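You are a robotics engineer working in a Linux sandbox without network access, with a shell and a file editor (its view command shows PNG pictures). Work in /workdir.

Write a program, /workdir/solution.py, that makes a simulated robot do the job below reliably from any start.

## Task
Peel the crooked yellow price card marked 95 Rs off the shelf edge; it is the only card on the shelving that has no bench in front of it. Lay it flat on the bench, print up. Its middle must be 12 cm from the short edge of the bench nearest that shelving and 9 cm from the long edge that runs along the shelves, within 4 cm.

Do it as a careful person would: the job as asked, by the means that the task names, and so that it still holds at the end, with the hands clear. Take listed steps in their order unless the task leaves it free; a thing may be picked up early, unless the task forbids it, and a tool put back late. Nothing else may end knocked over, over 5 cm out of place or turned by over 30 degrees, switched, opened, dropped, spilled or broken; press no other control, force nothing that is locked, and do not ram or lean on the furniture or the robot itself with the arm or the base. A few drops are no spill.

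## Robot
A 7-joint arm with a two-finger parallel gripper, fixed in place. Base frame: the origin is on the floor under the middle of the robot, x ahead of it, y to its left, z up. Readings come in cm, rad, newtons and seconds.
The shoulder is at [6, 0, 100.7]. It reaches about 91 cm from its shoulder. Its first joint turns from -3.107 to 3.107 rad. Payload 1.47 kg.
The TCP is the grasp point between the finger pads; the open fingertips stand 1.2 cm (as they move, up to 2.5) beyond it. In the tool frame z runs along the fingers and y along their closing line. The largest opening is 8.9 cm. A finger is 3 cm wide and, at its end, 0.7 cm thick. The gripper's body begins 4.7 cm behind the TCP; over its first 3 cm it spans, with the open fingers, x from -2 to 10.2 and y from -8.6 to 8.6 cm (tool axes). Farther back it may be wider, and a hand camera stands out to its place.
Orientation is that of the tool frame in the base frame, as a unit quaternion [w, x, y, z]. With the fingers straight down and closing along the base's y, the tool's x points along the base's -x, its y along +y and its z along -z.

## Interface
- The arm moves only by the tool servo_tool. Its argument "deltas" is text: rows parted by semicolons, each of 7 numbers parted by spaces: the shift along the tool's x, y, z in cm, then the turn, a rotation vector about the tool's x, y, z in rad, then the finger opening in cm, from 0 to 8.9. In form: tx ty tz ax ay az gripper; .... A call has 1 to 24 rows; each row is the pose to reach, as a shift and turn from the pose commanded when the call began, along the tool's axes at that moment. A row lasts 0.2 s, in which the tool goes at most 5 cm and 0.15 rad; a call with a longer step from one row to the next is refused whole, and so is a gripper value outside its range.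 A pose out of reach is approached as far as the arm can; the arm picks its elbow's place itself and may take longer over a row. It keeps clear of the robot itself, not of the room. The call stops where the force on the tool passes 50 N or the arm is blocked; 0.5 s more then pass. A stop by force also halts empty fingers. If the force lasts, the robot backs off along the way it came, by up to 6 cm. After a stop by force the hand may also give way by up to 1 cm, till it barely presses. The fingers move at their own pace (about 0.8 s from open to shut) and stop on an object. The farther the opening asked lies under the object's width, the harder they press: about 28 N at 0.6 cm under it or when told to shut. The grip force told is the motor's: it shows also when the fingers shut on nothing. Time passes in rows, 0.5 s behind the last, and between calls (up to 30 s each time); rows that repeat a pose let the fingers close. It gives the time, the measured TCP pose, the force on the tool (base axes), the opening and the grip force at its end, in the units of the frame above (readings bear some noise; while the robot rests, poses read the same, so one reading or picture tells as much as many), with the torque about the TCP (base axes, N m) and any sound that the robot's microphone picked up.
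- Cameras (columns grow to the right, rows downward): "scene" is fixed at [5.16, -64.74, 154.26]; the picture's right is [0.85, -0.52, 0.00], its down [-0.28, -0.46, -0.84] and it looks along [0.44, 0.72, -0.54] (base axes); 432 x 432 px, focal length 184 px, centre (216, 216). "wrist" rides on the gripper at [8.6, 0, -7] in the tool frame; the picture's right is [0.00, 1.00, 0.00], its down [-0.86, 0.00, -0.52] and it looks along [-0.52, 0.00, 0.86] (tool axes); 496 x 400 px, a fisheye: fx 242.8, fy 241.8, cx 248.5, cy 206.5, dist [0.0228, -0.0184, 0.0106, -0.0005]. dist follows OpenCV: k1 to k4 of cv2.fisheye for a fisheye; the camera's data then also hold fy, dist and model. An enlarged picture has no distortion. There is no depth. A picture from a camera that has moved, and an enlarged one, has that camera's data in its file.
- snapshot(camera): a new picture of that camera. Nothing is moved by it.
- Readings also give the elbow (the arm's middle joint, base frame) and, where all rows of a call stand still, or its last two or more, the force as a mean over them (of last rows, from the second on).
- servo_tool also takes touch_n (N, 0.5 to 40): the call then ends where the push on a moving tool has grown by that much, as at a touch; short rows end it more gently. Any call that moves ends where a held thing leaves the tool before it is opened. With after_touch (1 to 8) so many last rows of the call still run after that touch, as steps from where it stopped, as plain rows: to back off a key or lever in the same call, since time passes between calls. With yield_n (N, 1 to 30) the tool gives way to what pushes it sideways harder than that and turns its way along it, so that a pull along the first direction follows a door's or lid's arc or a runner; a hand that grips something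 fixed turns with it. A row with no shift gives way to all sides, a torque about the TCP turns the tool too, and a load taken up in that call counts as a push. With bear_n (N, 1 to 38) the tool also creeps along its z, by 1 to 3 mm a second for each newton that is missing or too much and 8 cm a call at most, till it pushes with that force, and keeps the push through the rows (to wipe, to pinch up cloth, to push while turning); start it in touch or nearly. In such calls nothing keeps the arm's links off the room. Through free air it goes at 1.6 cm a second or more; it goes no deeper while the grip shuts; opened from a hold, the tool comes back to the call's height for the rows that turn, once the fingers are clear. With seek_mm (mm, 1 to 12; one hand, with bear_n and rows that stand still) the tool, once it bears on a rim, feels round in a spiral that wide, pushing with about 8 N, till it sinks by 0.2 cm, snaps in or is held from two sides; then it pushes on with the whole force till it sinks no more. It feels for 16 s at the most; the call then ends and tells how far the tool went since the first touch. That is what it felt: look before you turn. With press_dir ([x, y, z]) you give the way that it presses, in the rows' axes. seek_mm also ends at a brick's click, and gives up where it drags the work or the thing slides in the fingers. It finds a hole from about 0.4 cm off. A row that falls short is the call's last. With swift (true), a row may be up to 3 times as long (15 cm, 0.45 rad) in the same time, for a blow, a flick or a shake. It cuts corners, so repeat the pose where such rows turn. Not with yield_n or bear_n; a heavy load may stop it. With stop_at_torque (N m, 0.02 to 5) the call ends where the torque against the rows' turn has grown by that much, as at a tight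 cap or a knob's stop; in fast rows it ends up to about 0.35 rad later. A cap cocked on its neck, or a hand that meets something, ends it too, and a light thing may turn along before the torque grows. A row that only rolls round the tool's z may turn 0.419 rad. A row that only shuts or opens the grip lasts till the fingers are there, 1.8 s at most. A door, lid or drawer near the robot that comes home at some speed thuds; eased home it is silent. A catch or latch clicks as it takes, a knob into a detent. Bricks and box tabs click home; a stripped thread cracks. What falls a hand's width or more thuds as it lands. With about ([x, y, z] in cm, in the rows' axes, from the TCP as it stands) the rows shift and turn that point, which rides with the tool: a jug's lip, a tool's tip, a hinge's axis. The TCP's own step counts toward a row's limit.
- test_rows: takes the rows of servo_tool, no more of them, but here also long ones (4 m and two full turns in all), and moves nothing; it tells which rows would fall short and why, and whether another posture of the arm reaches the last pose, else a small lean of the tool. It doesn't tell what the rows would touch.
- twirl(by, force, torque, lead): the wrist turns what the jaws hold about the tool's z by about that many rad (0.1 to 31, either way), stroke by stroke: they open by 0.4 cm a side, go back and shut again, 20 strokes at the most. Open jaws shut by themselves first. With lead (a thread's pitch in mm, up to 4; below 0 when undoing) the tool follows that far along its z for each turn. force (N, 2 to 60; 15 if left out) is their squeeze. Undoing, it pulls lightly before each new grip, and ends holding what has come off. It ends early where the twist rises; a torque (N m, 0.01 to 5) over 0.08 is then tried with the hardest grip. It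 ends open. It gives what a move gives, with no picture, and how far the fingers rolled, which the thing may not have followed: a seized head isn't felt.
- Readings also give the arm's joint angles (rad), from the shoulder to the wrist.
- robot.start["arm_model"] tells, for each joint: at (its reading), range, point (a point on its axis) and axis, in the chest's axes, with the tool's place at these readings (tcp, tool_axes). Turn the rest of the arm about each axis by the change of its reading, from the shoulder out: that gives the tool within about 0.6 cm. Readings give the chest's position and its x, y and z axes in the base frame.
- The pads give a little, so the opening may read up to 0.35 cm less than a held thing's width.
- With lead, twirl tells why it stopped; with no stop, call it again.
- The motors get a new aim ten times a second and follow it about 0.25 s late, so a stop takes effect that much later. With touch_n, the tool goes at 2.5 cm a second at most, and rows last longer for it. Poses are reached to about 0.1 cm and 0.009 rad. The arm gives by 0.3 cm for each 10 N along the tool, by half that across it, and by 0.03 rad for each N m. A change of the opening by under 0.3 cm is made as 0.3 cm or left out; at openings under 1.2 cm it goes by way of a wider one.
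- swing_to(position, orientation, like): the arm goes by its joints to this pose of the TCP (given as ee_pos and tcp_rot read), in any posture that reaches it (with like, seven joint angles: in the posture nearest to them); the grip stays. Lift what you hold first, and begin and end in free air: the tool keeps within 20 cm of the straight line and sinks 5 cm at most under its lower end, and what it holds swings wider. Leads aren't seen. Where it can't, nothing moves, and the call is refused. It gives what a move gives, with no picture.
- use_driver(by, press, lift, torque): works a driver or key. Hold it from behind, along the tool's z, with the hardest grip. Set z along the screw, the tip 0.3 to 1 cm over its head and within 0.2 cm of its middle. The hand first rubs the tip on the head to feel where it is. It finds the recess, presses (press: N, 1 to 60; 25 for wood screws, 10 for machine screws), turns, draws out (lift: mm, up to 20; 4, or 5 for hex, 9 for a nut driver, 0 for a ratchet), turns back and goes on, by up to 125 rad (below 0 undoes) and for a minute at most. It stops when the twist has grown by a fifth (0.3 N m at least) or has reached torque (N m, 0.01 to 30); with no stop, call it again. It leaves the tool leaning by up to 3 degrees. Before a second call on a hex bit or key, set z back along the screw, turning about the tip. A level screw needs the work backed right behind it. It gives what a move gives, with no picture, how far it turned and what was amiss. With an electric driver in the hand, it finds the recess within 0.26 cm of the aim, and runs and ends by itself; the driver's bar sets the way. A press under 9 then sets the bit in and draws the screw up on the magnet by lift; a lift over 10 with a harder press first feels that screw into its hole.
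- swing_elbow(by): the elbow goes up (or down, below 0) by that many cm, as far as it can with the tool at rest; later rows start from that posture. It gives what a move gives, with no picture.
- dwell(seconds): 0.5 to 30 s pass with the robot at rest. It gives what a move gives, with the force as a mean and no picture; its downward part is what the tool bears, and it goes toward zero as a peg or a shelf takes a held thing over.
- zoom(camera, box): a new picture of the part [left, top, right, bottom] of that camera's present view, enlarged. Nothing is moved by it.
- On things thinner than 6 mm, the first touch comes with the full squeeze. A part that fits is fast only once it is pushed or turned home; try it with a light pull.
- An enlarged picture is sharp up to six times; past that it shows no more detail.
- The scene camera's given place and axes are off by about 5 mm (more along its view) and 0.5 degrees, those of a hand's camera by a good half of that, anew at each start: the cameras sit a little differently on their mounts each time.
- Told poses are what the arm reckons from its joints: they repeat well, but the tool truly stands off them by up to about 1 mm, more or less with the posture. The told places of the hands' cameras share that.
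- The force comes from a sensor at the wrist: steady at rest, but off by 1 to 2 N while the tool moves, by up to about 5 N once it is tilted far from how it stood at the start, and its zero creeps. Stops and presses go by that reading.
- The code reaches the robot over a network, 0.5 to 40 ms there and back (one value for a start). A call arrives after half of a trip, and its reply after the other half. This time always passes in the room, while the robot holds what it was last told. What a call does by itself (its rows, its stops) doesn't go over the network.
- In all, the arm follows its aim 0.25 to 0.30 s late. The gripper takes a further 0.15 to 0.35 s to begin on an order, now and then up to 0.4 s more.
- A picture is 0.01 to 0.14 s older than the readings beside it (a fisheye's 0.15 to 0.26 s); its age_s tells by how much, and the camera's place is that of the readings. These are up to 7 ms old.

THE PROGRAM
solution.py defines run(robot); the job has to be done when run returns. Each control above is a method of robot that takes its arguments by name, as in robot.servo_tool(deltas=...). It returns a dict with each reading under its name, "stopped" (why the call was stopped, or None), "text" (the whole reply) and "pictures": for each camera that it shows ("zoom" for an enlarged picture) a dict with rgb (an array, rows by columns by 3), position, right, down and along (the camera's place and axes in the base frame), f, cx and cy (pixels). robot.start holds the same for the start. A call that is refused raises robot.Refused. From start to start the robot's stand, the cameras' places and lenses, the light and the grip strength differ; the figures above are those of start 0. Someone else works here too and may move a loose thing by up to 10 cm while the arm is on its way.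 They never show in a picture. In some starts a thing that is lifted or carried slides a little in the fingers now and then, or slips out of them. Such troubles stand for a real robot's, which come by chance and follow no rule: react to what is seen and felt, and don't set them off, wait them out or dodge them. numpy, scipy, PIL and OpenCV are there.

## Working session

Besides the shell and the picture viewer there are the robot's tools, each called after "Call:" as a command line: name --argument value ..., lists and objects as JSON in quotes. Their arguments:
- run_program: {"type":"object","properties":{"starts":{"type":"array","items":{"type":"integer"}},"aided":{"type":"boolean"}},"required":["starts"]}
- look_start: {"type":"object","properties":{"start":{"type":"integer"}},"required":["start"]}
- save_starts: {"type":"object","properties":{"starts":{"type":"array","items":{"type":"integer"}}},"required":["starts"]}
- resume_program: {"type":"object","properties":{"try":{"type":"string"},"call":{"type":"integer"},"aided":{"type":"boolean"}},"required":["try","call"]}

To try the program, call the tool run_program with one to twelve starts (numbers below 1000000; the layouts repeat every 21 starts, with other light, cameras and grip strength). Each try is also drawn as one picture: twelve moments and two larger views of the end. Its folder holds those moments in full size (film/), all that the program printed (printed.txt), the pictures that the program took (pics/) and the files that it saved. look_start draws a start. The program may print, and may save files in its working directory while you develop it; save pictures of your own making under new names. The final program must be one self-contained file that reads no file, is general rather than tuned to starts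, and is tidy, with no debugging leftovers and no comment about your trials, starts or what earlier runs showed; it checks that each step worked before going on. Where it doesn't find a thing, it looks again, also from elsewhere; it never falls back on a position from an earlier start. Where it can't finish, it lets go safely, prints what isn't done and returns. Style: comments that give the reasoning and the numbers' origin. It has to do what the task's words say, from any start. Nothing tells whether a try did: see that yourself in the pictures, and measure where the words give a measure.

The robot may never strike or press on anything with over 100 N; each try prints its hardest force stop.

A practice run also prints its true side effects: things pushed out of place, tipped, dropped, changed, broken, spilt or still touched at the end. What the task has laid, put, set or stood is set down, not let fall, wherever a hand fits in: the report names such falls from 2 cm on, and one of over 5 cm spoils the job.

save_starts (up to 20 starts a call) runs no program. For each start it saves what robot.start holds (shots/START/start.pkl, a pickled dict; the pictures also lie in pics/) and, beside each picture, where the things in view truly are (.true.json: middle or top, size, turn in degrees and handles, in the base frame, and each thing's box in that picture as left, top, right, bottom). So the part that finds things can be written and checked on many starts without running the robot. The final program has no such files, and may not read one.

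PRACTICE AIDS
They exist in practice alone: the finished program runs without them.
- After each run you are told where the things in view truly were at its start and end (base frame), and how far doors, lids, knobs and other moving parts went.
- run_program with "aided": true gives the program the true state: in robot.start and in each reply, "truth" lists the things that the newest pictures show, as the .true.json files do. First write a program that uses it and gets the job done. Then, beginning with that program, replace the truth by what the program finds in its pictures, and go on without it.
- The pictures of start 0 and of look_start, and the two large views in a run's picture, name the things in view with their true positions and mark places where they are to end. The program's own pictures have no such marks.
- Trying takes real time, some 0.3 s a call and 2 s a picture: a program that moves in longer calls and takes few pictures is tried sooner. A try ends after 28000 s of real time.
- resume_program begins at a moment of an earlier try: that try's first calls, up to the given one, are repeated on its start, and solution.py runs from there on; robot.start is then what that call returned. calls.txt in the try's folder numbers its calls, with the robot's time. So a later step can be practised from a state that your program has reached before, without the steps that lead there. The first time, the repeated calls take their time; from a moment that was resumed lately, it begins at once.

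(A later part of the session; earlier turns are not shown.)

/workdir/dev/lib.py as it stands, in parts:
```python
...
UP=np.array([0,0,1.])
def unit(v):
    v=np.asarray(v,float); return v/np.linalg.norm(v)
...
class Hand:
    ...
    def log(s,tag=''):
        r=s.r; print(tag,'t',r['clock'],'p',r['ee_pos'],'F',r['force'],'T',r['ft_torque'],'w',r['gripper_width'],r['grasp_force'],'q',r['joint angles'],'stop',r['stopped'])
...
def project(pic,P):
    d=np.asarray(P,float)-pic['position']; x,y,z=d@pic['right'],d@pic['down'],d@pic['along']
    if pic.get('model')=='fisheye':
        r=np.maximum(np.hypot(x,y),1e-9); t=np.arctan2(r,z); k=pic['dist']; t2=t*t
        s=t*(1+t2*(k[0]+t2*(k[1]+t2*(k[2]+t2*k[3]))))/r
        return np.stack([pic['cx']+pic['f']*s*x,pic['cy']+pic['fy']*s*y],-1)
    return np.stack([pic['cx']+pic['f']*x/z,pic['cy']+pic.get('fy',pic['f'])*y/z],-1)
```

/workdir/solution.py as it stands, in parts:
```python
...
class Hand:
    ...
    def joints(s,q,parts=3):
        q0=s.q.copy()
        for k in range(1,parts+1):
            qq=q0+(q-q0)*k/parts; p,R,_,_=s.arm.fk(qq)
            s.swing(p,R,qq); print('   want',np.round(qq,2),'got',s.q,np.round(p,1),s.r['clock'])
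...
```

View /workdir/dev/m.png

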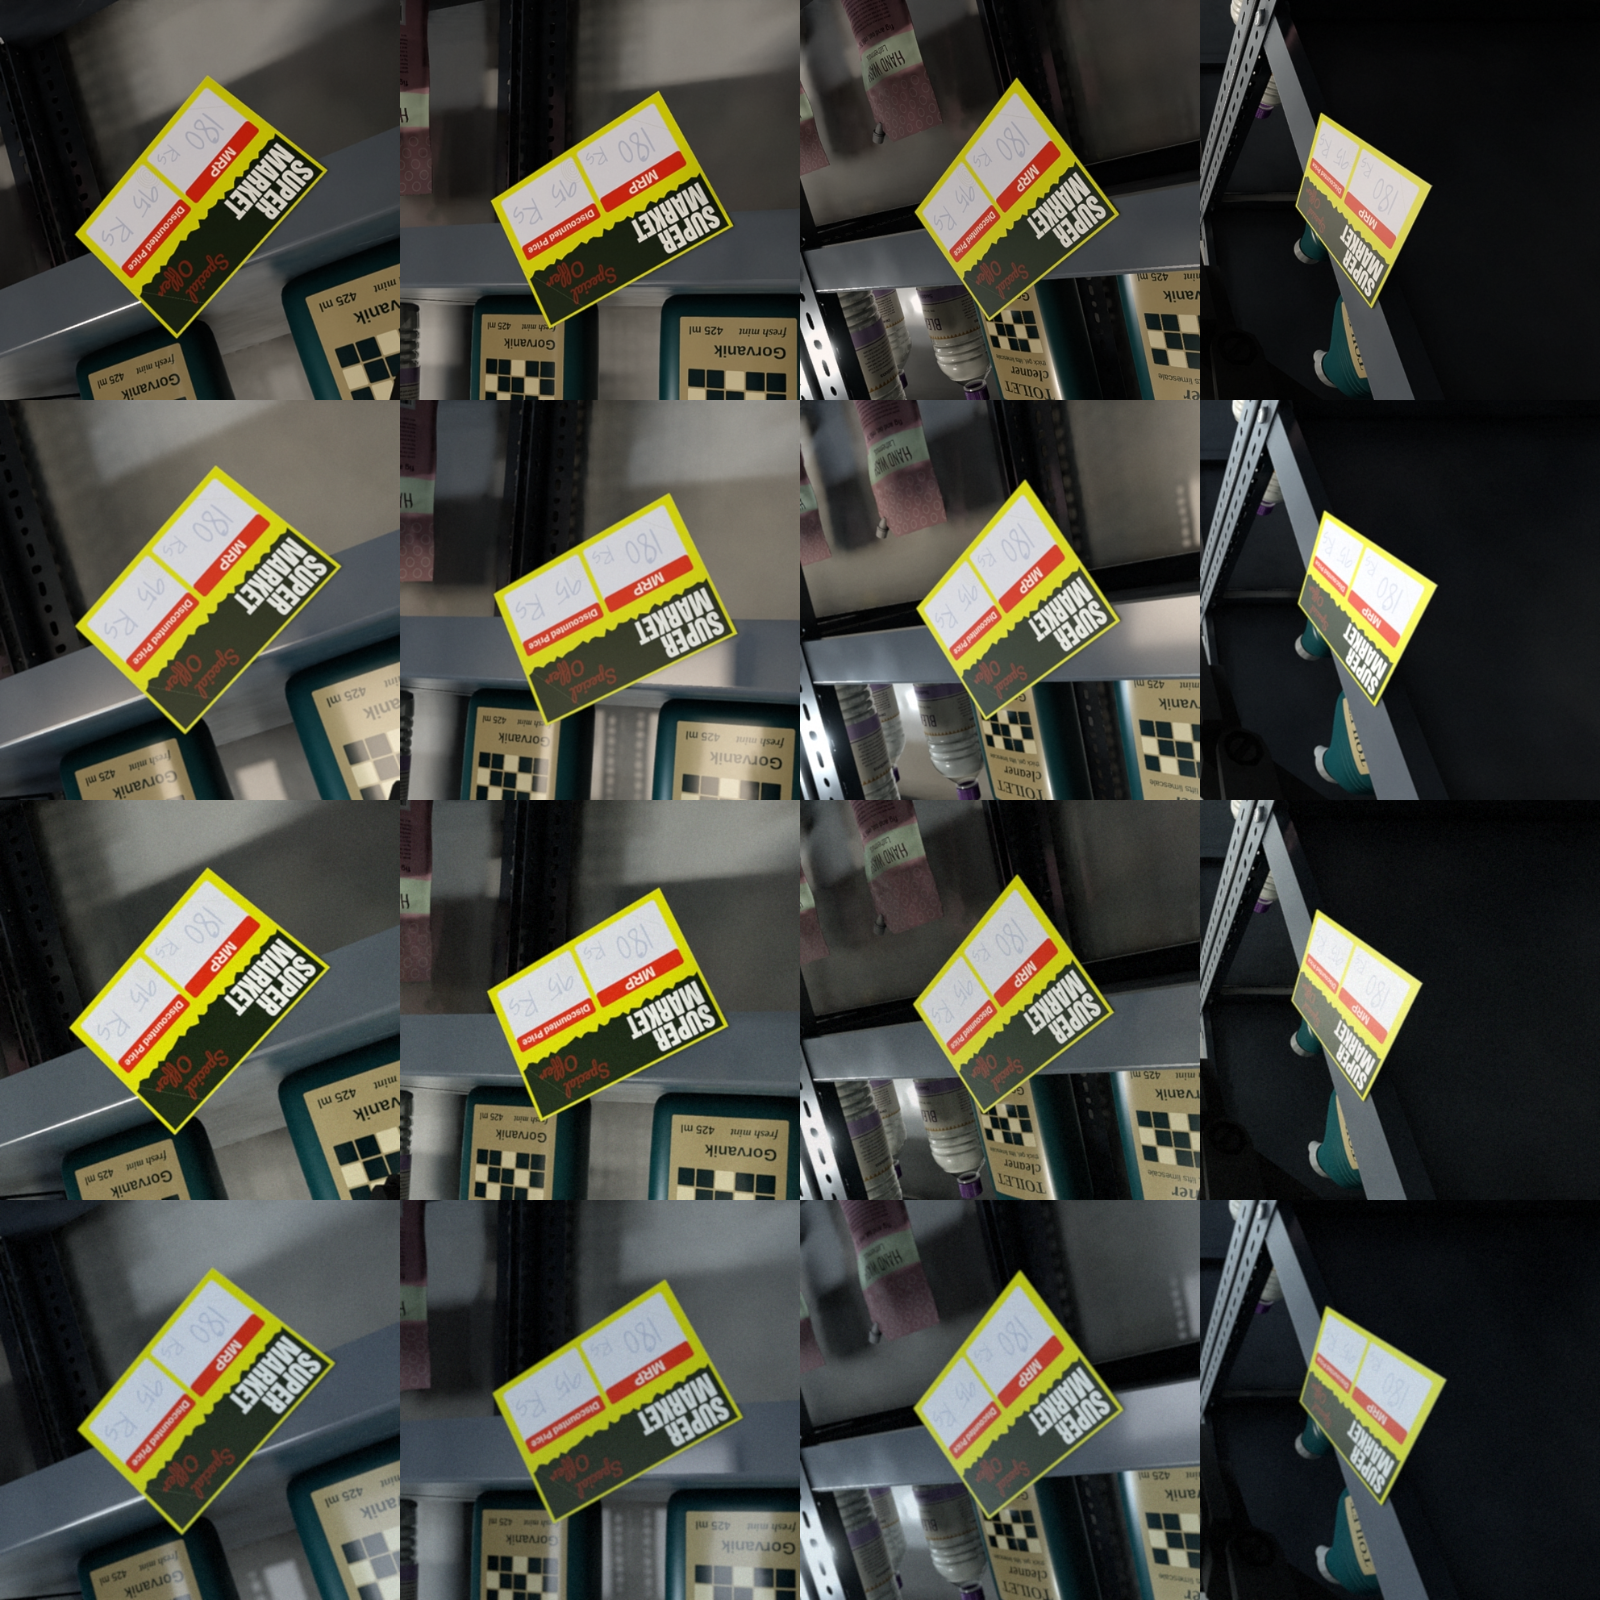

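```bash
cd /workdir; cat > dev/per.py <<'E'
CARD_W, CARD_H = 9.8, 7.2
CORNERS = np.array([[-1, 1, 0], [1, 1, 0], [1, -1, 0], [-1, -1, 0]]) * [CARD_W / 2, CARD_H / 2, 0]

def axes_of(pic):
    return np.column_stack([pic['right'], pic['down'], pic['along']])

def yellowness(rgb):
    r, g, b = np.moveaxis(cv2.GaussianBlur(rgb.astype(np.float32), (0, 0), 0.8), 2, 0)
    return np.minimum(r, g) - b - np.abs(r - g)

def sample(image, px):
    px = px.astype(np.float32)
    return cv2.remap(image, px[..., 0], px[..., 1], cv2.INTER_LINEAR)

def print_pattern():
    im = np.full((72, 98, 3), (220, 220, 20), np.float32)
    im[1:27, 1:97] = (50, 55, 40)
    im[3:25, 4:40] = (150, 150, 150)
    for a, b in ((4, 47), (51, 94)):
        im[35:42, a:b] = (210, 70, 50)
        im[42:69, a:b] = (215, 215, 225)
    return im

def likeness(rgb, quad):
    pattern = print_pattern()
    h, w = pattern.shape[:2]
    H = cv2.getPerspectiveTransform(np.float32(quad), np.float32([[0, 0], [w, 0], [w, h], [0, h]]) - 0.5)
    a, b = (cv2.GaussianBlur(im, (0, 0), 2) for im in (cv2.warpPerspective(rgb.astype(np.float32), H, (w, h)), pattern))
    a, b = a - a.mean((0, 1)), b - b.mean((0, 1))
    return float((a * b).sum() / (np.linalg.norm(a) * np.linalg.norm(b) + 1e-6))

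def sharpen_quad(yellow, quad):
    lines = []
    across = np.arange(-7, 7.01, 0.25)
    for a, b in zip(quad, np.roll(quad, -1, 0)):
        along = unit(b - a)
        out = np.array([along[1], -along[0]])
        feet = a + np.linspace(0.08, 0.92, 40)[:, None] * (b - a)
        profile = sample(yellow, feet[:, None] + across[:, None] * out)
        drop = profile[:, :-6] - profile[:, 6:]
        points = feet + across[3:-3][drop.argmax(1), None] * out
        dx, dy, x, y = cv2.fitLine(np.float32(points), cv2.DIST_HUBER, 0.5, 0.01, 0.01).ravel()
        lines.append([dy, -dx, dx * y - dy * x])
    meet = np.cross(np.roll(lines, 1, 0), lines)
    return meet[:, :2] / meet[:, 2:]

def card_outline(pic):
    yellow = yellowness(pic['rgb'])
    peak = np.percentile(yellow, 99.5)
    best, found = 0.0, None
    for level in (0.35, 0.25, 0.5):
        count, labels, stats, _ = cv2.connectedComponentsWithStats(np.uint8(yellow > max(12, level * peak)))
        for i in 1 + np.argsort(-stats[1:, 4])[:3]:
            hull = cv2.convexHull(np.int32(np.argwhere(labels == i)[:, ::-1]))
            quad = cv2.approxPolyDP(hull, 0.025 * cv2.arcLength(hull, True), True)[:, 0].astype(float)
            if len(quad) != 4 or cv2.contourArea(hull) < 1500:
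                continue
            quad = sharpen_quad(yellow, sharpen_quad(yellow, quad))
            for k in range(4):
                score = likeness(pic['rgb'], np.roll(quad, k, 0))
                if score > best:
                    best, found = score, np.roll(quad, k, 0)
        if best > 0.8:
            break
    return found, best

def single_pose(pic, quad):
    K = np.array([[pic['f'], 0, pic['cx']], [0, pic['f'], pic['cy']], [0, 0, 1.0]])
    _, r, t = cv2.solvePnP(CORNERS, np.ascontiguousarray(quad), K, None, flags=cv2.SOLVEPNP_IPPE)
    r, t = cv2.solvePnPRefineLM(CORNERS, np.ascontiguousarray(quad), K, None, r, t)
    C = axes_of(pic)
    return pic['position'] + C @ t.ravel(), C @ cv2.Rodrigues(r)[0]

def joint_pose(sights):
    """sights: (pic, quad, tool R)"""
    c0, R0 = single_pose(*sights[-1][:2])
    def residual(x):
        pts = c0 + x[:3] + CORNERS @ (Rot.from_rotvec(x[3:6]).as_matrix() @ R0).T
        out = [x[6:9] / 0.25, x[9:12] / 0.005, x[12:] / 0.06]
        for k, (pic, quad, tool) in enumerate(sights):
            eye = pic['position'] + tool @ x[6:9] + x[12 + 3 * k:15 + 3 * k]
            turn = Rot.from_rotvec(tool @ x[9:12]).as_matrix()
            out.append((project(pic, pic['position'] + (pts - eye) @ turn) - quad).ravel() / 0.7)
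        return np.concatenate(out)
    fit = least_squares(residual, np.zeros(12 + 3 * len(sights)), x_scale='jac')
    x = fit.x
    return c0 + x[:3], Rot.from_rotvec(x[3:6]).as_matrix() @ R0, x, fit.fun
E
cat > dev/p2.py <<'E'
import sys,pickle,glob,time; sys.path.insert(0,'dev')
exec(open('dev/lib.py').read()); exec(open('dev/per.py').read())
np.set_printoptions(precision=2,suppress=True,linewidth=160)
u=unit([1,-1,0]); n=unit([1,1,0]); B=np.array([u,n,UP])
def desc(c,R,c0): return B@(c-c0), 'yaw %.2f tilt %.2f roll %.2f'%(np.degrees(np.arctan2(-R[1,2],-R[0,2]))-45,np.degrees(np.arcsin(R[2,2])),np.degrees(np.arcsin(R[2,0])))
for f in sorted(glob.glob('runs/015*/data.pkl')):
    D=pickle.load(open(f,'rb')); S=[]
    for k in ['S','C0','C1','C2']:
        t=time.time(); q,s=card_outline(D[k]['zoom']); c,R=single_pose(D[k]['zoom'],q); S.append((D[k]['zoom'],q,D[k]['R']))
        print(f,k,'%.2f'%s,*desc(c,R,D['c']),'%.2fs'%(time.time()-t))
    for sub in (S[:2],S[:3],S,[S[0],S[1],S[3]]):
        c,R,x,r=joint_pose(sub); print('   joint',*desc(c,R,D['c']),x[6:9],x[9:12]*1000,'rms %.2f'%np.sqrt(np.mean(r**2)))
E
python3 dev/p2.py
```

```text
runs/015_start0/data.pkl S 0.97 [ 0.05  0.04 -0.02] yaw -0.18 tilt -0.08 roll 28.00 0.07s
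runs/015_start0/data.pkl C0 0.97 [-0.03  0.13  0.02] yaw 0.29 tilt -0.21 roll 28.01 0.05s
runs/015_start0/data.pkl C1 0.97 [0.04 0.05 0.03] yaw 0.27 tilt -0.27 roll 28.10 0.04s
runs/015_start0/data.pkl C2 0.97 [ 0.09 -0.19  0.01] yaw -0.08 tilt -0.13 roll 28.53 0.06s
   joint [-0.1   0.05 -0.1 ] yaw 0.12 tilt -0.04 roll 27.99 [ 0.09  0.05 -0.01] [-0.44  1.32 -1.05] rms 0.34
   joint [-0.05 -0.01 -0.06] yaw 0.17 tilt -0.05 roll 28.06 [ 0.09  0.02 -0.07] [ 1.04  1.1  -1.33] rms 0.32
   joint [ 0.   -0.12 -0.02] yaw -0.18 tilt -0.13 roll 28.10 [-0.    0.01 -0.21] [ 2.67  3.9  -0.48] rms 0.54
   joint [ 0.02 -0.17 -0.07] yaw -0.32 tilt -0.18 roll 28.13 [ 0.04 -0.01 -0.21] [ 3.24  4.35 -0.12] rms 0.53
runs/015_start1/data.pkl S 0.97 [-0.4   0.24 -0.11] yaw 0.44 tilt 0.24 roll 27.87 0.05s
runs/015_start1/data.pkl C0 0.97 [-0.18  0.14 -0.05] yaw 0.11 tilt 0.12 roll 27.90 0.05s
runs/015_start1/data.pkl C1 0.97 [-0.06  0.05  0.03] yaw 0.29 tilt -0.05 roll 28.03 0.04s
runs/015_start1/data.pkl C2 0.97 [ 0.04  0.06 -0.09] yaw 0.07 tilt 0.03 roll 27.85 0.05s
   joint [-0.2   0.22  0.21] yaw 0.11 tilt -0.13 roll 27.90 [-0.15  0.04 -0.07] [ 0.7  -3.79  2.75] rms 0.46
   joint [-0.24 -0.14  0.05] yaw -0.06 tilt -0.16 roll 27.86 [ 0.11  0.11 -0.25] [ 4.07 -1.91  5.66] rms 0.54
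   joint [-0.03 -0.09 -0.03] yaw -0.10 tilt -0.38 roll 27.88 [ 0.1  -0.02 -0.09] [ 4.67 -2.63  6.9 ] rms 0.60
   joint [-0.16  0.11  0.14] yaw -0.02 tilt -0.30 roll 27.88 [-0.14  0.06 -0.13] [ 2.5  -1.64  4.54] rms 0.56
runs/015_start2/data.pkl S 0.97 [ 0.06  0.28 -0.26] yaw 0.27 tilt 0.19 roll 27.46 0.09s
runs/015_start2/data.pkl C0 0.97 [ 0.22  0.28 -0.24] yaw 0.22 tilt 0.35 roll 27.47 0.08s
runs/015_start2/data.pkl C1 0.96 [ 0.29  0.16 -0.18] yaw 0.43 tilt -0.03 roll 27.69 0.08s
runs/015_start2/data.pkl C2 0.97 [ 0.26 -0.25  0.15] yaw -0.02 tilt -0.05 roll 28.31 0.07s
   joint [ 0.19  0.31 -0.04] yaw 0.14 tilt 0.13 roll 27.48 [-0.12  0.04 -0.07] [ 0.8  -2.41  1.64] rms 0.30
   joint [ 0.15  0.03 -0.18] yaw 0.04 tilt 0.08 roll 27.50 [ 0.07  0.12 -0.2 ] [ 4.5  -0.43  3.47] rms 0.42
   joint [-0.02 -0.07 -0.07] yaw -0.34 tilt 0.06 roll 27.88 [ 0.02  0.23 -0.45] [ 7.    2.07 -1.74] rms 0.67
   joint [-0.04 -0.05 -0.03] yaw -0.49 tilt 0.01 roll 27.93 [-0.02  0.22 -0.47] [ 6.41  2.29 -2.44] rms 0.67
runs/015_start3/data.pkl S 0.97 [-0.34 -0.28 -0.14] yaw -0.30 tilt 0.32 roll 28.48 0.04s
runs/015_start3/data.pkl C0 0.97 [-0.41 -0.24 -0.2 ] yaw 0.16 tilt -0.11 roll 28.09 0.05s
runs/015_start3/data.pkl C1 0.96 [-0.33 -0.2  -0.19] yaw -0.20 tilt -0.65 roll 27.85 0.04s
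runs/015_start3/data.pkl C2 0.97 [-0.03  0.04 -0.44] yaw -0.40 tilt -0.47 roll 28.20 0.04s
   joint [-0.38 -0.25 -0.27] yaw 0.17 tilt 0.23 roll 28.26 [-0.01 -0.06  0.04] [-1.02  2.74 -2.11] rms 0.65
   joint [-0.35 -0.25 -0.14] yaw 0.42 tilt -0.52 roll 28.18 [-0.03 -0.21  0.03] [-6.14 -0.98 -3.16] rms 0.78
   joint [-0.03 -0.26 -0.24] yaw -0.03 tilt -0.53 roll 28.02 [-0.11 -0.4   0.12] [-4.77  1.1   1.62] rms 0.87
   joint [-0.05 -0.2  -0.2 ] yaw -0.16 tilt -0.40 roll 28.17 [-0.15 -0.3   0.12] [-2.76  0.56  2.32] rms 0.79
```

```bash
cd /workdir; cat >> dev/per.py <<'E'

SLOPE, SLOPE_STEP = 1.3, 0.005
def edge_maps(pic, u, n):
    """edge strength seen from above, on a plane one unit below the camera"""
    s = np.arange(-SLOPE, SLOPE + 1e-9, SLOPE_STEP)
    px = project(pic, pic['position'] - UP + s[None, :, None] * u + s[:, None, None] * n)
    grey = np.log(pic['rgb'].astype(np.float32).mean(2) + 15)
    seen = (px[..., 1] > 3) & (px[..., 1] < 240) & (np.hypot(px[..., 0] - pic['cx'], px[..., 1] - pic['cy']) < 240)
    top = cv2.GaussianBlur(sample(grey, px), (0, 0), 1.2)
    dn, du = (np.float32(np.clip(g, -0.1, 0.1) * seen) for g in np.gradient(top))
    run = 60
    short = cv2.blur(du, (1, run), anchor=(0, run - 1), borderType=cv2.BORDER_CONSTANT)
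    long = cv2.blur(dn, (run, 1), anchor=(0, 0), borderType=cv2.BORDER_CONSTANT)
    return np.abs(short), np.abs(long)

def bench_corner(pics, card, u, n, dbg=None):
    us, ns, zs = np.arange(-10, 50, 0.25), np.arange(-20, 8, 0.25), np.arange(55, 105, 0.5)
    score = np.zeros((len(zs), len(ns), len(us)), np.float32)
    for pic in pics:
        maps = edge_maps(pic, u, n)
        strength = np.log(maps[0] + 0.004) + np.log(maps[1] + 0.004)
        eye = pic['position'] - card
        grid = np.stack(np.meshgrid(us - eye @ u, ns - eye @ n), -1)
        for k, z in enumerate(zs):
            px = np.float32((grid / (pic['position'][2] - z) + SLOPE) / SLOPE_STEP)
            score[k] += cv2.remap(strength, px[..., 0], px[..., 1], cv2.INTER_LINEAR, borderValue=2 * np.log(0.004))
    score = np.exp(score / (2 * len(pics)))
    out = []
    for _ in range(3):
        k, j, i = np.unravel_index(score.argmax(), score.shape)
        out.append((us[i], ns[j], zs[k], round(float(score[k, j, i]), 4)))
        score[max(0, k - 8):k + 9, max(0, j - 10):j + 11, max(0, i - 10):i + 11] = 0
    return out
E
cat > dev/p3.py <<'E'
import sys,pickle,glob,time; sys.path.insert(0,'dev')
exec(open('dev/lib.py').read()); exec(open('dev/per.py').read())
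np.set_printoptions(precision=2,suppress=True,linewidth=160)
u=unit([1,-1,0]); n=unit([1,1,0])
ims=[]
for f in sorted(glob.glob('runs/015*/data.pkl')):
    D=pickle.load(open(f,'rb'))
    for ks in (['B0','B1','B2'],['B0','B1'],['B0','B2']):
        t=time.time(); print(f,ks,[tuple(float(v) for v in o) for o in bench_corner([D[k]['pic'] for k in ks],D['c'],u,n)],'%.1fs'%(time.time()-t))
    row=[]
    for k in ['B0','B1','B2']:
        pic=D[k]['pic']; us=np.arange(-10,50,.15); ns=np.arange(15,-35,-.15)
        P=D['c']*[1,1,0]+80*UP+us[None,:,None]*u+ns[:,None,None]*n
        im=sample(pic['rgb'],project(pic,P)); im=np.uint8(255*(im/255.)**.6); cv2.drawMarker(im,(int(24.35/.15),int(18/.15)),(255,0,0),0,14,1); row.append(im)
    ims.append(np.hstack(row))
cv2.imwrite('dev/m.png',np.vstack(ims)[:,:,::-1])
E
python3 dev/p3.py
```

```text
runs/015_start0/data.pkl ['B0', 'B1', 'B2'] [(14.5, -2.0, 79.0, 0.104), (14.0, 0.75, 75.0, 0.0679), (4.75, -4.0, 95.0, 0.0673)] 0.7s
runs/015_start0/data.pkl ['B0', 'B1'] [(14.75, -1.5, 77.5, 0.104), (13.25, -3.75, 82.0, 0.0984), (15.5, 1.0, 73.0, 0.0901)] 0.4s
runs/015_start0/data.pkl ['B0', 'B2'] [(14.25, -2.0, 79.0, 0.104), (-10.0, -5.75, 94.0, 0.0851), (-3.75, -3.25, 91.0, 0.0841)] 0.4s
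runs/015_start1/data.pkl ['B0', 'B1', 'B2'] [(14.25, -2.25, 80.0, 0.1036), (14.0, 0.75, 76.0, 0.0749), (5.0, -4.25, 95.5, 0.0681)] 0.7s
runs/015_start1/data.pkl ['B0', 'B1'] [(14.5, -1.75, 79.0, 0.1037), (12.75, -4.0, 83.5, 0.0952), (15.0, 0.5, 74.5, 0.0883)] 0.4s
runs/015_start1/data.pkl ['B0', 'B2'] [(14.5, -1.5, 79.0, 0.104), (-4.25, -5.25, 93.5, 0.0906), (-5.0, -10.0, 99.5, 0.088)] 0.4s
runs/015_start2/data.pkl ['B0', 'B1', 'B2'] [(14.25, -2.25, 79.5, 0.104), (14.0, 0.5, 76.0, 0.0796), (12.5, -4.75, 84.0, 0.0713)] 0.6s
runs/015_start2/data.pkl ['B0', 'B1'] [(14.25, -2.25, 79.0, 0.104), (12.75, -4.5, 83.5, 0.1011), (15.0, 0.25, 74.5, 0.0879)] 0.5s
runs/015_start2/data.pkl ['B0', 'B2'] [(14.25, -2.25, 79.5, 0.104), (14.0, 0.5, 76.0, 0.089), (-10.0, -5.75, 94.0, 0.0856)] 0.5s
runs/015_start3/data.pkl ['B0', 'B1', 'B2'] [(14.25, -2.0, 79.0, 0.104), (14.0, 0.75, 75.5, 0.0702), (-4.25, -3.25, 91.0, 0.0694)] 0.8s
runs/015_start3/data.pkl ['B0', 'B1'] [(14.25, -2.25, 79.0, 0.104), (15.0, 0.25, 74.5, 0.0963), (12.75, -4.25, 83.5, 0.0862)] 0.5s
runs/015_start3/data.pkl ['B0', 'B2'] [(14.25, -2.0, 79.0, 0.104), (-4.0, -3.75, 91.5, 0.0932), (-2.5, 4.75, 81.0, 0.0865)] 0.4s
```

View /workdir/dev/m.png

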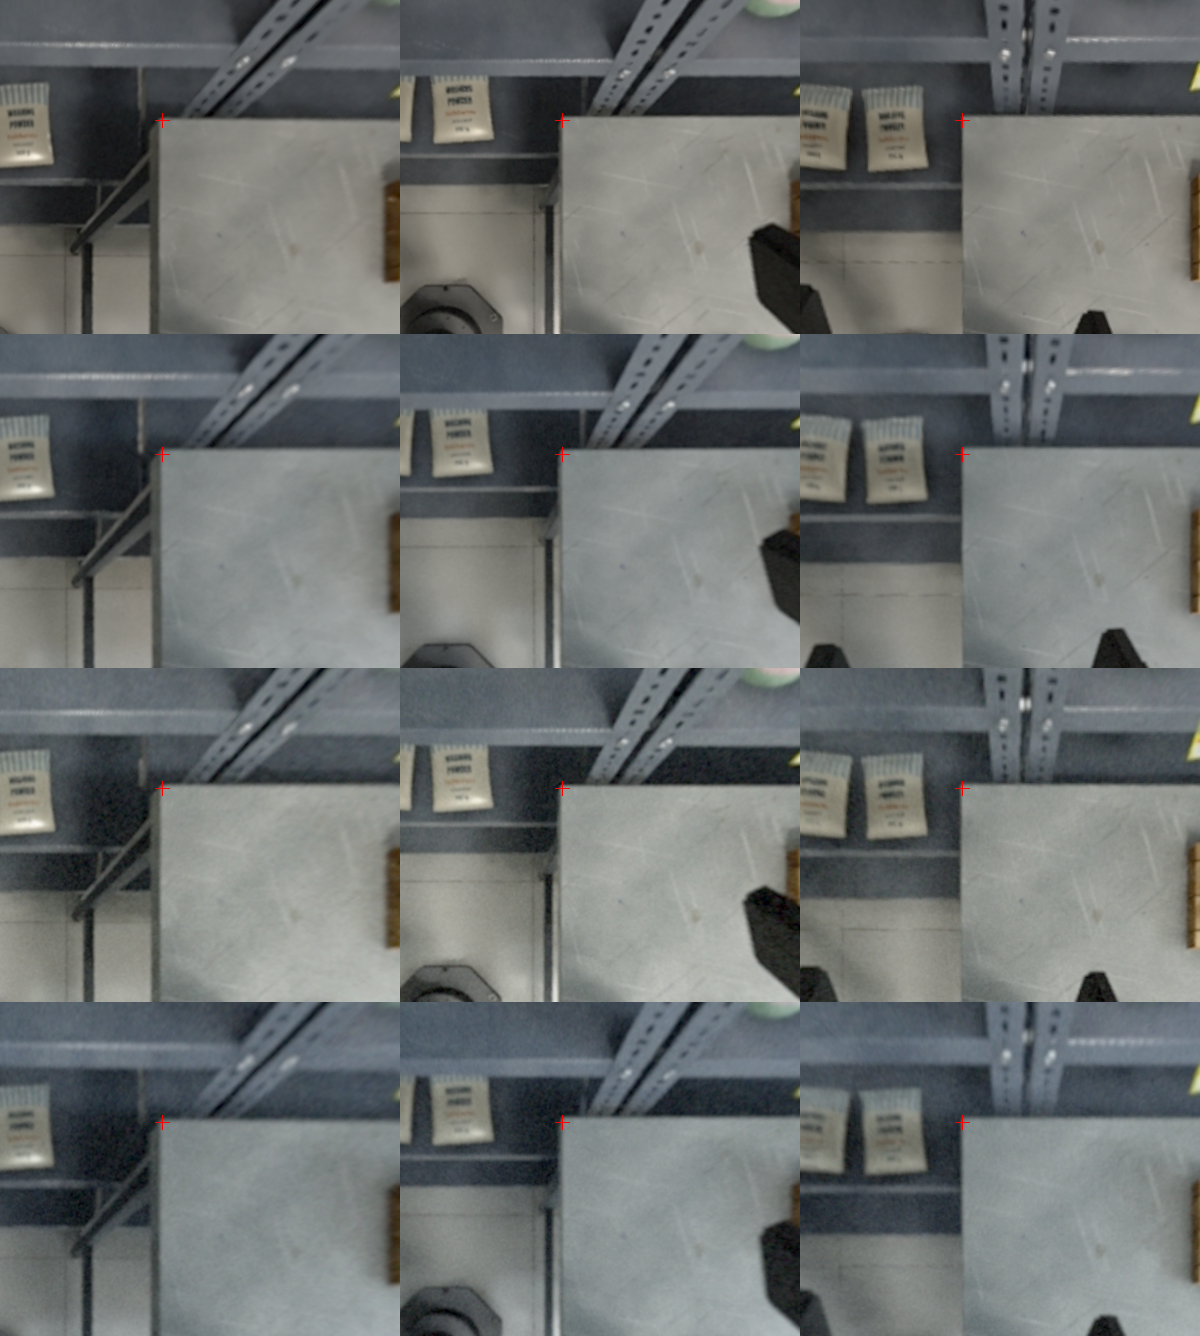

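```bash
cd /workdir; cat > dev/main.py <<'E'
"""Peel the crooked price card off the shelf edge and lay it on the bench, print up."""

from collections import namedtuple

import cv2
import numpy as np
from scipy.optimize import least_squares
from scipy.spatial.transform import Rotation

UP = np.array([0.0, 0.0, 1.0])
SHOULDER = np.array([6.0, 0.0, 100.7])
REACH = 91.0
CAMERA_AT = np.array([8.6, 0.0, -7.0])
CAMERA_ALONG = np.array([-0.52, 0.0, 0.86])
FREE_ROWS = 240
TIP = 2.45
TRAVEL_Z = 120.0

FROM_SHORT_EDGE, FROM_LONG_EDGE, TOLERANCE = 12.0, 9.0, 4.0

CARD_W, CARD_H = 9.8, 7.2
CORNERS = np.array([[-1, 1, 0], [1, 1, 0], [1, -1, 0], [-1, -1, 0]]) * [CARD_W / 2, CARD_H / 2, 0]

Card = namedtuple('Card', 'centre axes')
Sight = namedtuple('Sight', 'pic quad tool')


class Failed(Exception):
    pass


def unit(v):
    return np.asarray(v, float) / np.linalg.norm(v)


def turn_by(rotvec):
    return Rotation.from_rotvec(rotvec).as_matrix()


def rotvec_of(matrix):
    return Rotation.from_matrix(matrix).as_rotvec()


def tool_frame(z, x):
    z = unit(z)
    x = unit(x - z * (x @ z))
    return np.column_stack([x, np.cross(z, x), z])


def level(v):
    return unit(v * [1, 1, 0])


def azimuth(point):
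    return np.arctan2(point[1] - SHOULDER[1], point[0] - SHOULDER[0])


class Arm:
    def __init__(self, start):
        model = start['arm_model']
        chest, origin = np.array(start['chest axes']).T, np.array(start['chest position'])
        self.at, self.range = np.array(model['at']), np.array(model['range'])
        self.points = np.array(model['point']) @ chest.T + origin
        self.axes = np.array([unit(chest @ axis) for axis in model['axis']])
        self.tcp = chest @ model['tcp'] + origin
        self.tool = turn_by(rotvec_of(chest @ np.array(model['tool_axes']).T))

    def pose(self, joints):
        turn, shift = np.eye(3), np.zeros(3)
        for point, step in zip(self.points, turn_by(self.axes * (joints - self.at)[:, None])):
            shift = shift + turn @ (point - step @ point)
            turn = turn @ step
        return turn @ self.tcp + shift, turn @ self.tool

    def solve(self, residual, like):
        low, high = self.range[:, 0] + 0.15, self.range[:, 1] - 0.15
        return least_squares(residual, np.clip(like, low + 1e-3, high - 1e-3), bounds=(low, high), max_nfev=80).x

    def reaching(self, place, tool, like):
        def residual(joints):
            p, R = self.pose(joints)
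            return np.r_[p - place, 30 * rotvec_of(R @ tool.T), 0.1 * (joints - like)]
        return self.solve(residual, like)

    def looking(self, eye, target, like):
        view = turn_by([0, 0.12, 0]) @ unit(CAMERA_ALONG)
        stiffness = np.array([1.5, 0.5, 4, 0.5, 1.5, 1, 1.5])

        def residual(joints):
            p, R = self.pose(joints)
            at = p + R @ CAMERA_AT
            bent = 20 * np.maximum(0, [0.35 - joints[5], joints[5] - 2.0, joints[3] - 2.4])
            return np.r_[0.7 * (at - eye), 20 * (R @ view - unit(target - at)), stiffness * (joints - like), bent]
        return self.solve(residual, like)


class Hand:
    def __init__(self, robot):
        self.robot = robot
        self.arm = Arm(robot.start)
        self.opening = min(8.9, robot.start['gripper_width'])
        self.note(robot.start)

    def note(self, reply):
        w, x, y, z = reply['tcp_rot']
        self.place, self.tool = np.array(reply['ee_pos']), Rotation.from_quat([x, y, z, w]).as_matrix()
        self.joints = np.array(reply['joint angles'])
        self.force = np.array(reply['force'])
        self.width = reply['gripper_width']
        return reply['stopped']

    def rest(self, seconds=0.5):
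        self.note(self.robot.dwell(seconds=seconds))

    def follow(self, poses, opening=None, **options):
        if opening is not None:
            self.opening = opening
        for first in range(0, len(poses), 24):
            rows = [[*(p - self.place) @ self.tool, *rotvec_of(self.tool.T @ R), self.opening]
                    for p, R in poses[first:first + 24]]
            text = '; '.join(' '.join(f'{v:.4f}' for v in row) for row in rows)
            stopped = self.note(self.robot.servo_tool(deltas=text, **options))
            if stopped:
                return stopped
        return None

    def line(self, place, tool=None, step=4.0, turn=0.12):
        shift = place - self.place
        roll = np.zeros(3) if tool is None else rotvec_of(self.tool.T @ tool)
        count = int(max(np.linalg.norm(shift) / step, np.linalg.norm(roll) / turn)) + 1
        return [(self.place + shift * t, self.tool @ turn_by(roll * t)) for t in np.arange(1, count + 1) / count]

    def travel(self, poses, opening=None):
        stopped = self.follow(poses, opening)
        if stopped or np.linalg.norm(self.place - poses[-1][0]) > 1.5:
            raise Failed(f'a move ended early ({stopped or "out of reach"})')

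    def move(self, place, tool=None, opening=None, **pace):
        self.travel(self.line(place, tool, **pace), opening)

    def glide(self, joints, opening=None):
        place = self.arm.pose(joints)[0]
        change = joints - self.joints
        tools = [self.arm.pose(self.joints + change * t)[1] for t in np.linspace(0, 1, 41)]
        turning = 40 * max(np.linalg.norm(rotvec_of(a.T @ b)) for a, b in zip(tools, tools[1:]))
        count = int(max(np.linalg.norm(place - self.place) / 4, turning / 0.12)) + 1
        self.travel([(self.place + (place - self.place) * t, self.arm.pose(self.joints + change * t)[1])
                     for t in np.arange(1, count + 1) / count], opening)

    def feel(self, place, force, step=0.2):
        return self.follow(self.line(place, step=step), touch_n=force)

    def grip(self, opening):
        self.follow([(self.place, self.tool)] * 2, opening)

    def look(self):
        self.rest()
        return self.robot.snapshot(camera='wrist')['pictures']['wrist']

    def look_from(self, eye, target, roll5, roll7):
        like = np.array([azimuth((eye + target) / 2), -0.3, 0, 1.8, roll5, 1.0, roll7])
        self.glide(self.arm.looking(eye, target, like))
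        return self.look()


def project(pic, points):
    offset = points - pic['position']
    x, y, z = (offset @ pic[axis] for axis in ('right', 'down', 'along'))
    if pic.get('model') == 'fisheye':
        radius = np.maximum(np.hypot(x, y), 1e-9)
        angle = np.arctan2(radius, z)
        scale = angle * np.polyval([*pic['dist'][::-1], 1], angle ** 2) / radius
    else:
        scale = 1 / z
    return np.stack([pic['cx'] + pic['f'] * scale * x, pic['cy'] + pic.get('fy', pic['f']) * scale * y], -1)


def sample(image, pixels, outside=0):
    pixels = np.float32(pixels)
    return cv2.remap(image, pixels[..., 0], pixels[..., 1], cv2.INTER_LINEAR, borderValue=outside)


def yellowness(rgb):
    red, green, blue = np.moveaxis(cv2.GaussianBlur(np.float32(rgb), (0, 0), 0.8), 2, 0)
    return np.minimum(red, green) - blue - np.abs(red - green)


def print_likeness(rgb, quad):
    pattern = np.full((72, 98, 3), (220, 220, 20), np.float32)
    pattern[1:27, 1:97] = (50, 55, 40)
    pattern[3:25, 4:40] = (150, 150, 150)
    for left, right in ((4, 47), (51, 94)):
        pattern[35:42, left:right] = (210, 70, 50)
        pattern[42:69, left:right] = (215, 215, 225)
    warp = cv2.getPerspectiveTransform(np.float32(quad), np.float32([[0, 0], [98, 0], [98, 72], [0, 72]]) - 0.5)
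    seen = cv2.warpPerspective(np.float32(rgb), warp, (98, 72))
    a, b = (cv2.GaussianBlur(image - image.mean((0, 1)), (0, 0), 2) for image in (seen, pattern))
    return (a * b).sum() / (np.linalg.norm(a) * np.linalg.norm(b) + 1e-6)


def sharpen(yellow, quad):
    lines = []
    across = np.arange(-7, 7.01, 0.25)
    for a, b in zip(quad, np.roll(quad, -1, 0)):
        outward = unit([b[1] - a[1], a[0] - b[0]])
        feet = a + np.linspace(0.08, 0.92, 40)[:, None] * (b - a)
        profile = sample(yellow, feet[:, None] + across[:, None] * outward)
        edge = feet + across[3:-3][(profile[:, :-6] - profile[:, 6:]).argmax(1), None] * outward
        dx, dy, x, y = cv2.fitLine(np.float32(edge), cv2.DIST_HUBER, 0.5, 0.01, 0.01).ravel()
        lines.append([dy, -dx, dx * y - dy * x])
    crossings = np.cross(np.roll(lines, 1, 0), lines).astype(float)
    return crossings[:, :2] / crossings[:, 2:]


def card_outline(rgb):
    yellow = yellowness(rgb)
    peak = np.percentile(yellow, 99.5)
    for share in (0.35, 0.25, 0.5):
        _, labels, stats, _ = cv2.connectedComponentsWithStats(np.uint8(yellow > max(12, share * peak)))
        for label in 1 + np.argsort(-stats[1:, cv2.CC_STAT_AREA])[:3]:
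            hull = cv2.convexHull(np.int32(np.argwhere(labels == label)[:, ::-1]))
            quad = cv2.approxPolyDP(hull, 0.025 * cv2.arcLength(hull, True), True)[:, 0]
            if len(quad) != 4 or cv2.contourArea(quad) < 1500:
                continue
            quad = sharpen(yellow, sharpen(yellow, quad.astype(float)))
            quad = max((np.roll(quad, k, 0) for k in range(4)), key=lambda q: print_likeness(rgb, q))
            if print_likeness(rgb, quad) > 0.85:
                return quad
    return None


def enlarge(hand, pic, middle, radius):
    height, width = pic['rgb'].shape[:2]
    box = np.clip([*(middle - radius), *(middle + radius)], 0, [width, height] * 2).astype(int)
    if min(box[2:] - box[:2]) < 20:
        return None
    zoom = hand.robot.zoom(camera='wrist', box=box.tolist())['pictures']['zoom']
    quad = card_outline(zoom['rgb'])
    return None if quad is None else Sight(zoom, quad, hand.tool)


def sight_at(hand, pic, point, radius=8.5):
    return enlarge(hand, pic, project(pic, point), pic['f'] * radius / np.linalg.norm(point - pic['position']))


def sights_in(hand, pic, most=4):
    yellow = yellowness(pic['rgb'])
    mask = cv2.dilate(np.uint8(yellow > max(15, 0.35 * yellow.max())), np.ones((5, 5), np.uint8))
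    stats = cv2.connectedComponentsWithStats(mask)[2][1:]
    for left, top, width, height, _ in sorted(stats, key=lambda s: -s[cv2.CC_STAT_AREA])[:most]:
        size = max(width, height)
        sight = enlarge(hand, pic, np.array([left + width / 2, top + height / 2]), max(25, 0.9 * size))
        if sight:
            yield sight


def card_from(sights):
    pic, quad, _ = sights[-1]
    lens = np.array([[pic['f'], 0, pic['cx']], [0, pic['f'], pic['cy']], [0, 0, 1]])
    _, rotvec, offset = cv2.solvePnP(CORNERS, quad, lens, None, flags=cv2.SOLVEPNP_IPPE)
    camera = np.column_stack([pic['right'], pic['down'], pic['along']])
    centre, axes = pic['position'] + camera @ offset.ravel(), camera @ turn_by(rotvec.ravel())

    def residual(x):
        corners = centre + x[:3] + CORNERS @ (turn_by(x[3:6]) @ axes).T
        shift, tilt, strays = x[6:9], x[9:12], x[12:].reshape(-1, 3)
        terms = [shift / 0.25, tilt / 0.005, strays.ravel() / 0.06]
        for (pic, quad, tool), stray in zip(sights, strays):
            eye = pic['position'] + tool @ shift + stray
            seen = project(pic, pic['position'] + (corners - eye) @ turn_by(tool @ tilt))
            terms.append((seen - quad).ravel() / 0.7)
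        return np.concatenate(terms)
    x = least_squares(residual, np.zeros(12 + 3 * len(sights)), x_scale='jac').x
    return Card(centre + x[:3], turn_by(x[3:6]) @ axes)


def shelf_axes(card):
    inward = -level(card.axes[:, 2])
    return np.cross(inward, UP), inward


def corner_strength(pic, along, inward, slopes):
    pixels = project(pic, pic['position'] - UP + slopes[None, :, None] * along + slopes[:, None, None] * inward)
    seen = ((pixels[..., 1] > 3) & (pixels[..., 1] < FREE_ROWS)
            & (np.linalg.norm(pixels - [pic['cx'], pic['cy']], axis=2) < pic['f']))
    plan = cv2.GaussianBlur(sample(np.log(np.float32(pic['rgb']).mean(2) + 15), pixels), (0, 0), 1.2)
    d_inward, d_along = (np.float32(np.tanh(g / 0.2) * seen) for g in np.gradient(plan))
    run = 60
    short_edge = np.abs(cv2.blur(d_along, (1, run), anchor=(0, run - 1)))
    long_edge = np.abs(cv2.blur(d_inward, (run, 1), anchor=(0, 0)))
    clutter = cv2.blur(np.float32(np.where(seen, np.hypot(d_inward, d_along), 0.2)), (run - 10, run - 10), anchor=(0, run - 11))
    clutter = np.roll(clutter, (8, -8), (0, 1))
    return np.log(np.sqrt((short_edge + 0.02) * (long_edge + 0.02)) / (clutter + 0.05))


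def bench_corner(pics, card, along, inward):
    step = 0.005
    slopes = np.arange(-1.3, 1.3, step)
    across, deep, heights = np.arange(-30, 50, 0.25), np.arange(-20, 8, 0.25), np.arange(55, 105, 0.5)
    score = np.zeros((len(heights), len(deep), len(across)), np.float32)
    for pic in pics:
        strength = corner_strength(pic, along, inward, slopes)
        eye = pic['position'] - card.centre
        grid = np.stack(np.meshgrid(across - eye @ along, deep - eye @ inward), -1)
        for k, height in enumerate(heights):
            score[k] += sample(strength, (grid / (pic['position'][2] - height) - slopes[0]) / step, outside=-2)
    k, j, i = np.unravel_index(score.argmax(), score.shape)
    corner = card.centre * [1, 1, 0] + across[i] * along + deep[j] * inward + heights[k] * UP
    return corner, np.exp(score[k, j, i] / len(pics))


def find_bench(hand, card):
    right, inward = shelf_axes(card)
    foot = card.centre * [1, 1, 0]
    for along in (right, -right):
        target = foot + 15 * along - 15 * inward + 80 * UP
        pics = [hand.look_from(foot + a * along - b * inward + (TRAVEL_Z + 8) * UP, target, 0, -1.6)
                for a, b in ((-8, 32), (8, 22), (22, 34))]
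        corner, strength = bench_corner(pics, card, along, inward)
        if strength > 2.0:
            return corner, along
    return None


def find_task(hand):
    hand.move(np.r_[hand.place[:2], max(hand.place[2], TRAVEL_Z)], opening=8.9)
    for bearing in np.radians([0, 40, -40, 80]):
        ahead = np.array([np.cos(bearing), np.sin(bearing), 0])
        eye = SHOULDER + 24 * ahead + 34 * UP
        pic = hand.look_from(eye, eye + 40 * ahead - 17 * UP, -0.5, -2.2)
        cards = [card_from([sight]) for sight in sights_in(hand, pic)]
        for card in sorted(cards, key=lambda card: np.linalg.norm(card.centre - SHOULDER)):
            hangs_crooked = abs(card.axes[2, 2]) < 0.15 and abs(card.axes[2, 0]) > 0.15
            if not hangs_crooked or np.linalg.norm(card.centre - SHOULDER) > REACH:
                continue
            bench = find_bench(hand, card)
            if bench and (bench[0] - card.centre) @ bench[1] > 0:
                return card, *bench
    raise Failed('no crooked card hangs in reach beyond the end of a bench')


def feel_height(hand, spot, along):
    tool = tool_frame(-UP, -along)
    above = np.r_[spot[:2], TRAVEL_Z - 5]
    hand.glide(hand.arm.reaching(above, tool, hand.joints), opening=0)
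    hand.move(spot + (TIP + 4) * UP)
    empty = hand.width
    touched = hand.feel(spot + (TIP - 3) * UP, 3, step=0.3)
    height = hand.place[2] - TIP
    hand.move(above, opening=8.9)
    if not touched:
        raise Failed('the bench top was not felt where it was seen')
    return height, empty


OVERLAP, OFF_MIDDLE = 2.4, 2.0


def pinch_pose(card):
    lengthwise, upward, _ = card.axes.T
    place = card.centre - (CARD_W / 2 - OVERLAP + TIP) * lengthwise - OFF_MIDDLE * upward
    return place, tool_frame(lengthwise, -upward)


def measure_card(hand, card):
    right, inward = shelf_axes(card)
    sights = []
    for offset, roll5 in (((-9, -26, 5), -0.5), ((-16, -19, -2), -1.2)):
        eye = card.centre + np.array(offset) @ [right, inward, UP]
        sights.append(sight_at(hand, hand.look_from(eye, card.centre, roll5, -2.8 - roll5), card.centre))
    place, tool = pinch_pose(card)
    hand.move(place - 5 * tool[:, 2] - 12 * inward, tool, opening=2.5)
    sights.append(sight_at(hand, hand.look(), card.centre))
    sights = [sight for sight in sights if sight]
    if not sights:
        raise Failed('the card was not seen from close by')
    return card_from(sights)


def pinch(hand, card):
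    place, tool = pinch_pose(card)
    hand.move(place - 5 * tool[:, 2], tool, step=3)
    if hand.feel(place, 4, step=1):
        raise Failed('the fingers met something on their way over the card')
    hand.grip(0)


def peel(hand, card):
    right, inward = shelf_axes(card)
    pivot = card.centre + 7 * right
    turns = turn_by(np.radians(np.arange(1, 16))[:, None] * UP)
    hand.travel([(pivot + turn @ (hand.place - pivot), turn @ hand.tool) for turn in turns])
    hand.move(hand.place - 10 * inward, step=1)


def pitched(heading, degrees):
    pitch = np.radians(degrees)
    return tool_frame(heading * np.cos(pitch) - UP * np.sin(pitch), np.cross(heading, UP))


def lay_down(hand, goal, inward):
    heading = level(goal - SHOULDER)
    far_edge = goal + CARD_W / 2 * heading + OFF_MIDDLE * np.cross(heading, UP)
    tool = pitched(heading, 55)
    place = far_edge - (TIP - OVERLAP + CARD_W) * tool[:, 2]
    above = place - 8 * inward + 25 * UP
    hand.glide(hand.arm.reaching(above, tool, np.array([azimuth(goal), 0.3, 0, 1.5, 0, 0.6, np.pi / 2])))
    hand.move(place + 10 * UP, tool, step=3)
    hand.move(place + 1.5 * UP, tool, step=2)
    hand.feel(place + 0.2 * UP, 2)
    for gap in (1.5, 3.0):
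        hand.follow([(place + 0.2 * UP - gap / 2 * tool[:, 1], tool)] * 2, gap)

    def holding(slope, pitch):
        tool = pitched(heading, pitch)
        near_edge = far_edge - CARD_W * pitched(heading, slope)[:, 2]
        return near_edge - tool @ [0, 1.5, TIP - OVERLAP], tool
    hand.follow([holding(*a) for a in np.linspace((55, 55), (19, 70), 16)], touch_n=5)
    hand.follow([holding(*a) for a in np.linspace((19, 70), (19, 95), 12)], touch_n=5)
    hand.feel(hand.place - 2 * UP, 3)
    for gap in (3.7, 4.4):
        hand.follow([(hand.place + 0.35 * hand.tool[:, 1], hand.tool)] * 2, gap)
    hand.move(hand.place + 2.5 * UP, step=0.5)
    hand.move(hand.place + 8 * UP, opening=8.9)


def run(robot):
    hand = Hand(robot)
    try:
        card, corner, along = find_task(hand)
        inward = shelf_axes(card)[1]
        goal = corner + FROM_SHORT_EDGE * along - FROM_LONG_EDGE * inward
        goal[2], empty = feel_height(hand, goal - 4 * inward, along)
        card = measure_card(hand, card)
        pinch(hand, card)
        peel(hand, card)
        lay_down(hand, goal, inward)
        sight = sight_at(hand, hand.look(), goal, 9)
        print('end', sight and card_from([sight]), goal)
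    except (Failed, robot.Refused) as trouble:
        print('Not done:', trouble)
E
cat > dev/dbg.py <<'E'


# ---- practice-only logging ----
import pickle as _pk
np.set_printoptions(precision=2, suppress=True, linewidth=200)
_log = {'bench': [], 'card': []}
_note = Hand.note
_cnt = [0]
def _n(self, r):
    s = _note(self, r)
    import inspect
    names = [f.function for f in inspect.stack()[1:6] if not f.function.startswith('_') and f.function not in ('follow', 'travel')][:2]
    t = [t for t in r.get('truth', []) if t['name'] == 'price card']
    extra = ''
    if t:
        t = min(t, key=lambda t: np.linalg.norm(np.array(t['centre']) - self.place))
        extra = ' CARD %s tilt %s yaw %s tool %s' % (t['centre'], t['tilt'], t['yaw'], (t['centre'] - self.place) @ self.tool)
    if names[:1] != ['rest'] or VERBOSE:
        print('%-22s t%.1f p%s F%s w%.2f/%.0f q%s %s%s' % ('<'.join(names), r['clock'], self.place, self.force, self.width, r['grasp_force'], self.joints, s or '', extra))
    return s
Hand.note = _n
VERBOSE = False
_bc = bench_corner
def bench_corner(pics, card, along, inward):
    out = _bc(pics, card, along, inward); print('CORNER', out); _log['bench'].append((pics, tuple(card), along, inward)); return out
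_cf = card_from
def card_from(sights):
    out = _cf(sights); print('CARDFIT', len(sights), out.centre, 'x', out.axes[:, 0], 'z', out.axes[:, 2]); _log['card'].append([tuple(s) for s in sights]); return out
_run = run
def run(robot):
    try: _run(robot)
    finally: _pk.dump(_log, open('data.pkl', 'wb'))
E
cat > dev/p3.py <<'E'
import sys,pickle,glob,time; sys.path.insert(0,'dev')
from main import *
np.set_printoptions(precision=2,suppress=True,linewidth=160)
u=unit([1,-1,0]); n=unit([1,1,0])
for f in sorted(glob.glob('runs/015*/data.pkl')):
    D=pickle.load(open(f,'rb'))
    for sg in (1,-1):
        t=time.time(); c,s=bench_corner([D[k]['pic'] for k in ['B0','B1','B2']],Card(D['c'],None),sg*u,n); print(f,sg,(c-D['c'])@u,(c-D['c'])@n,c[2],s,'%.1fs'%(time.time()-t))
E
python3 dev/p3.py; cat dev/main.py dev/dbg.py > solution.py
```

```text
runs/015_start0/data.pkl 1 14.249999999999998 -2.0000000000000004 79.0 9.577129 0.8s
runs/015_start0/data.pkl -1 10.500000000000002 -2.4999999999999973 55.0 2.3083103 0.7s
runs/015_start1/data.pkl 1 14.249999999999998 -1.7499999999999987 79.5 9.191846 0.8s
runs/015_start1/data.pkl -1 10.499999999999998 -0.4999999999999987 55.0 2.5729878 0.7s
runs/015_start2/data.pkl 1 13.999999999999993 -2.5000000000000027 80.0 9.54663 0.7s
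runs/015_start2/data.pkl -1 10.249999999999998 -2.4999999999999973 55.5 2.2209978 0.8s
runs/015_start3/data.pkl 1 14.249999999999998 -1.7499999999999987 79.0 9.180002 0.7s
runs/015_start3/data.pkl -1 10.249999999999996 -1.7499999999999987 56.0 2.2121792 0.7s
```

```bash
cd /workdir; sed -i 's/if strength > 2.0:/if strength > 4.5:/' dev/main.py; cat dev/main.py dev/dbg.py > solution.py
```

```text
(no output)
```

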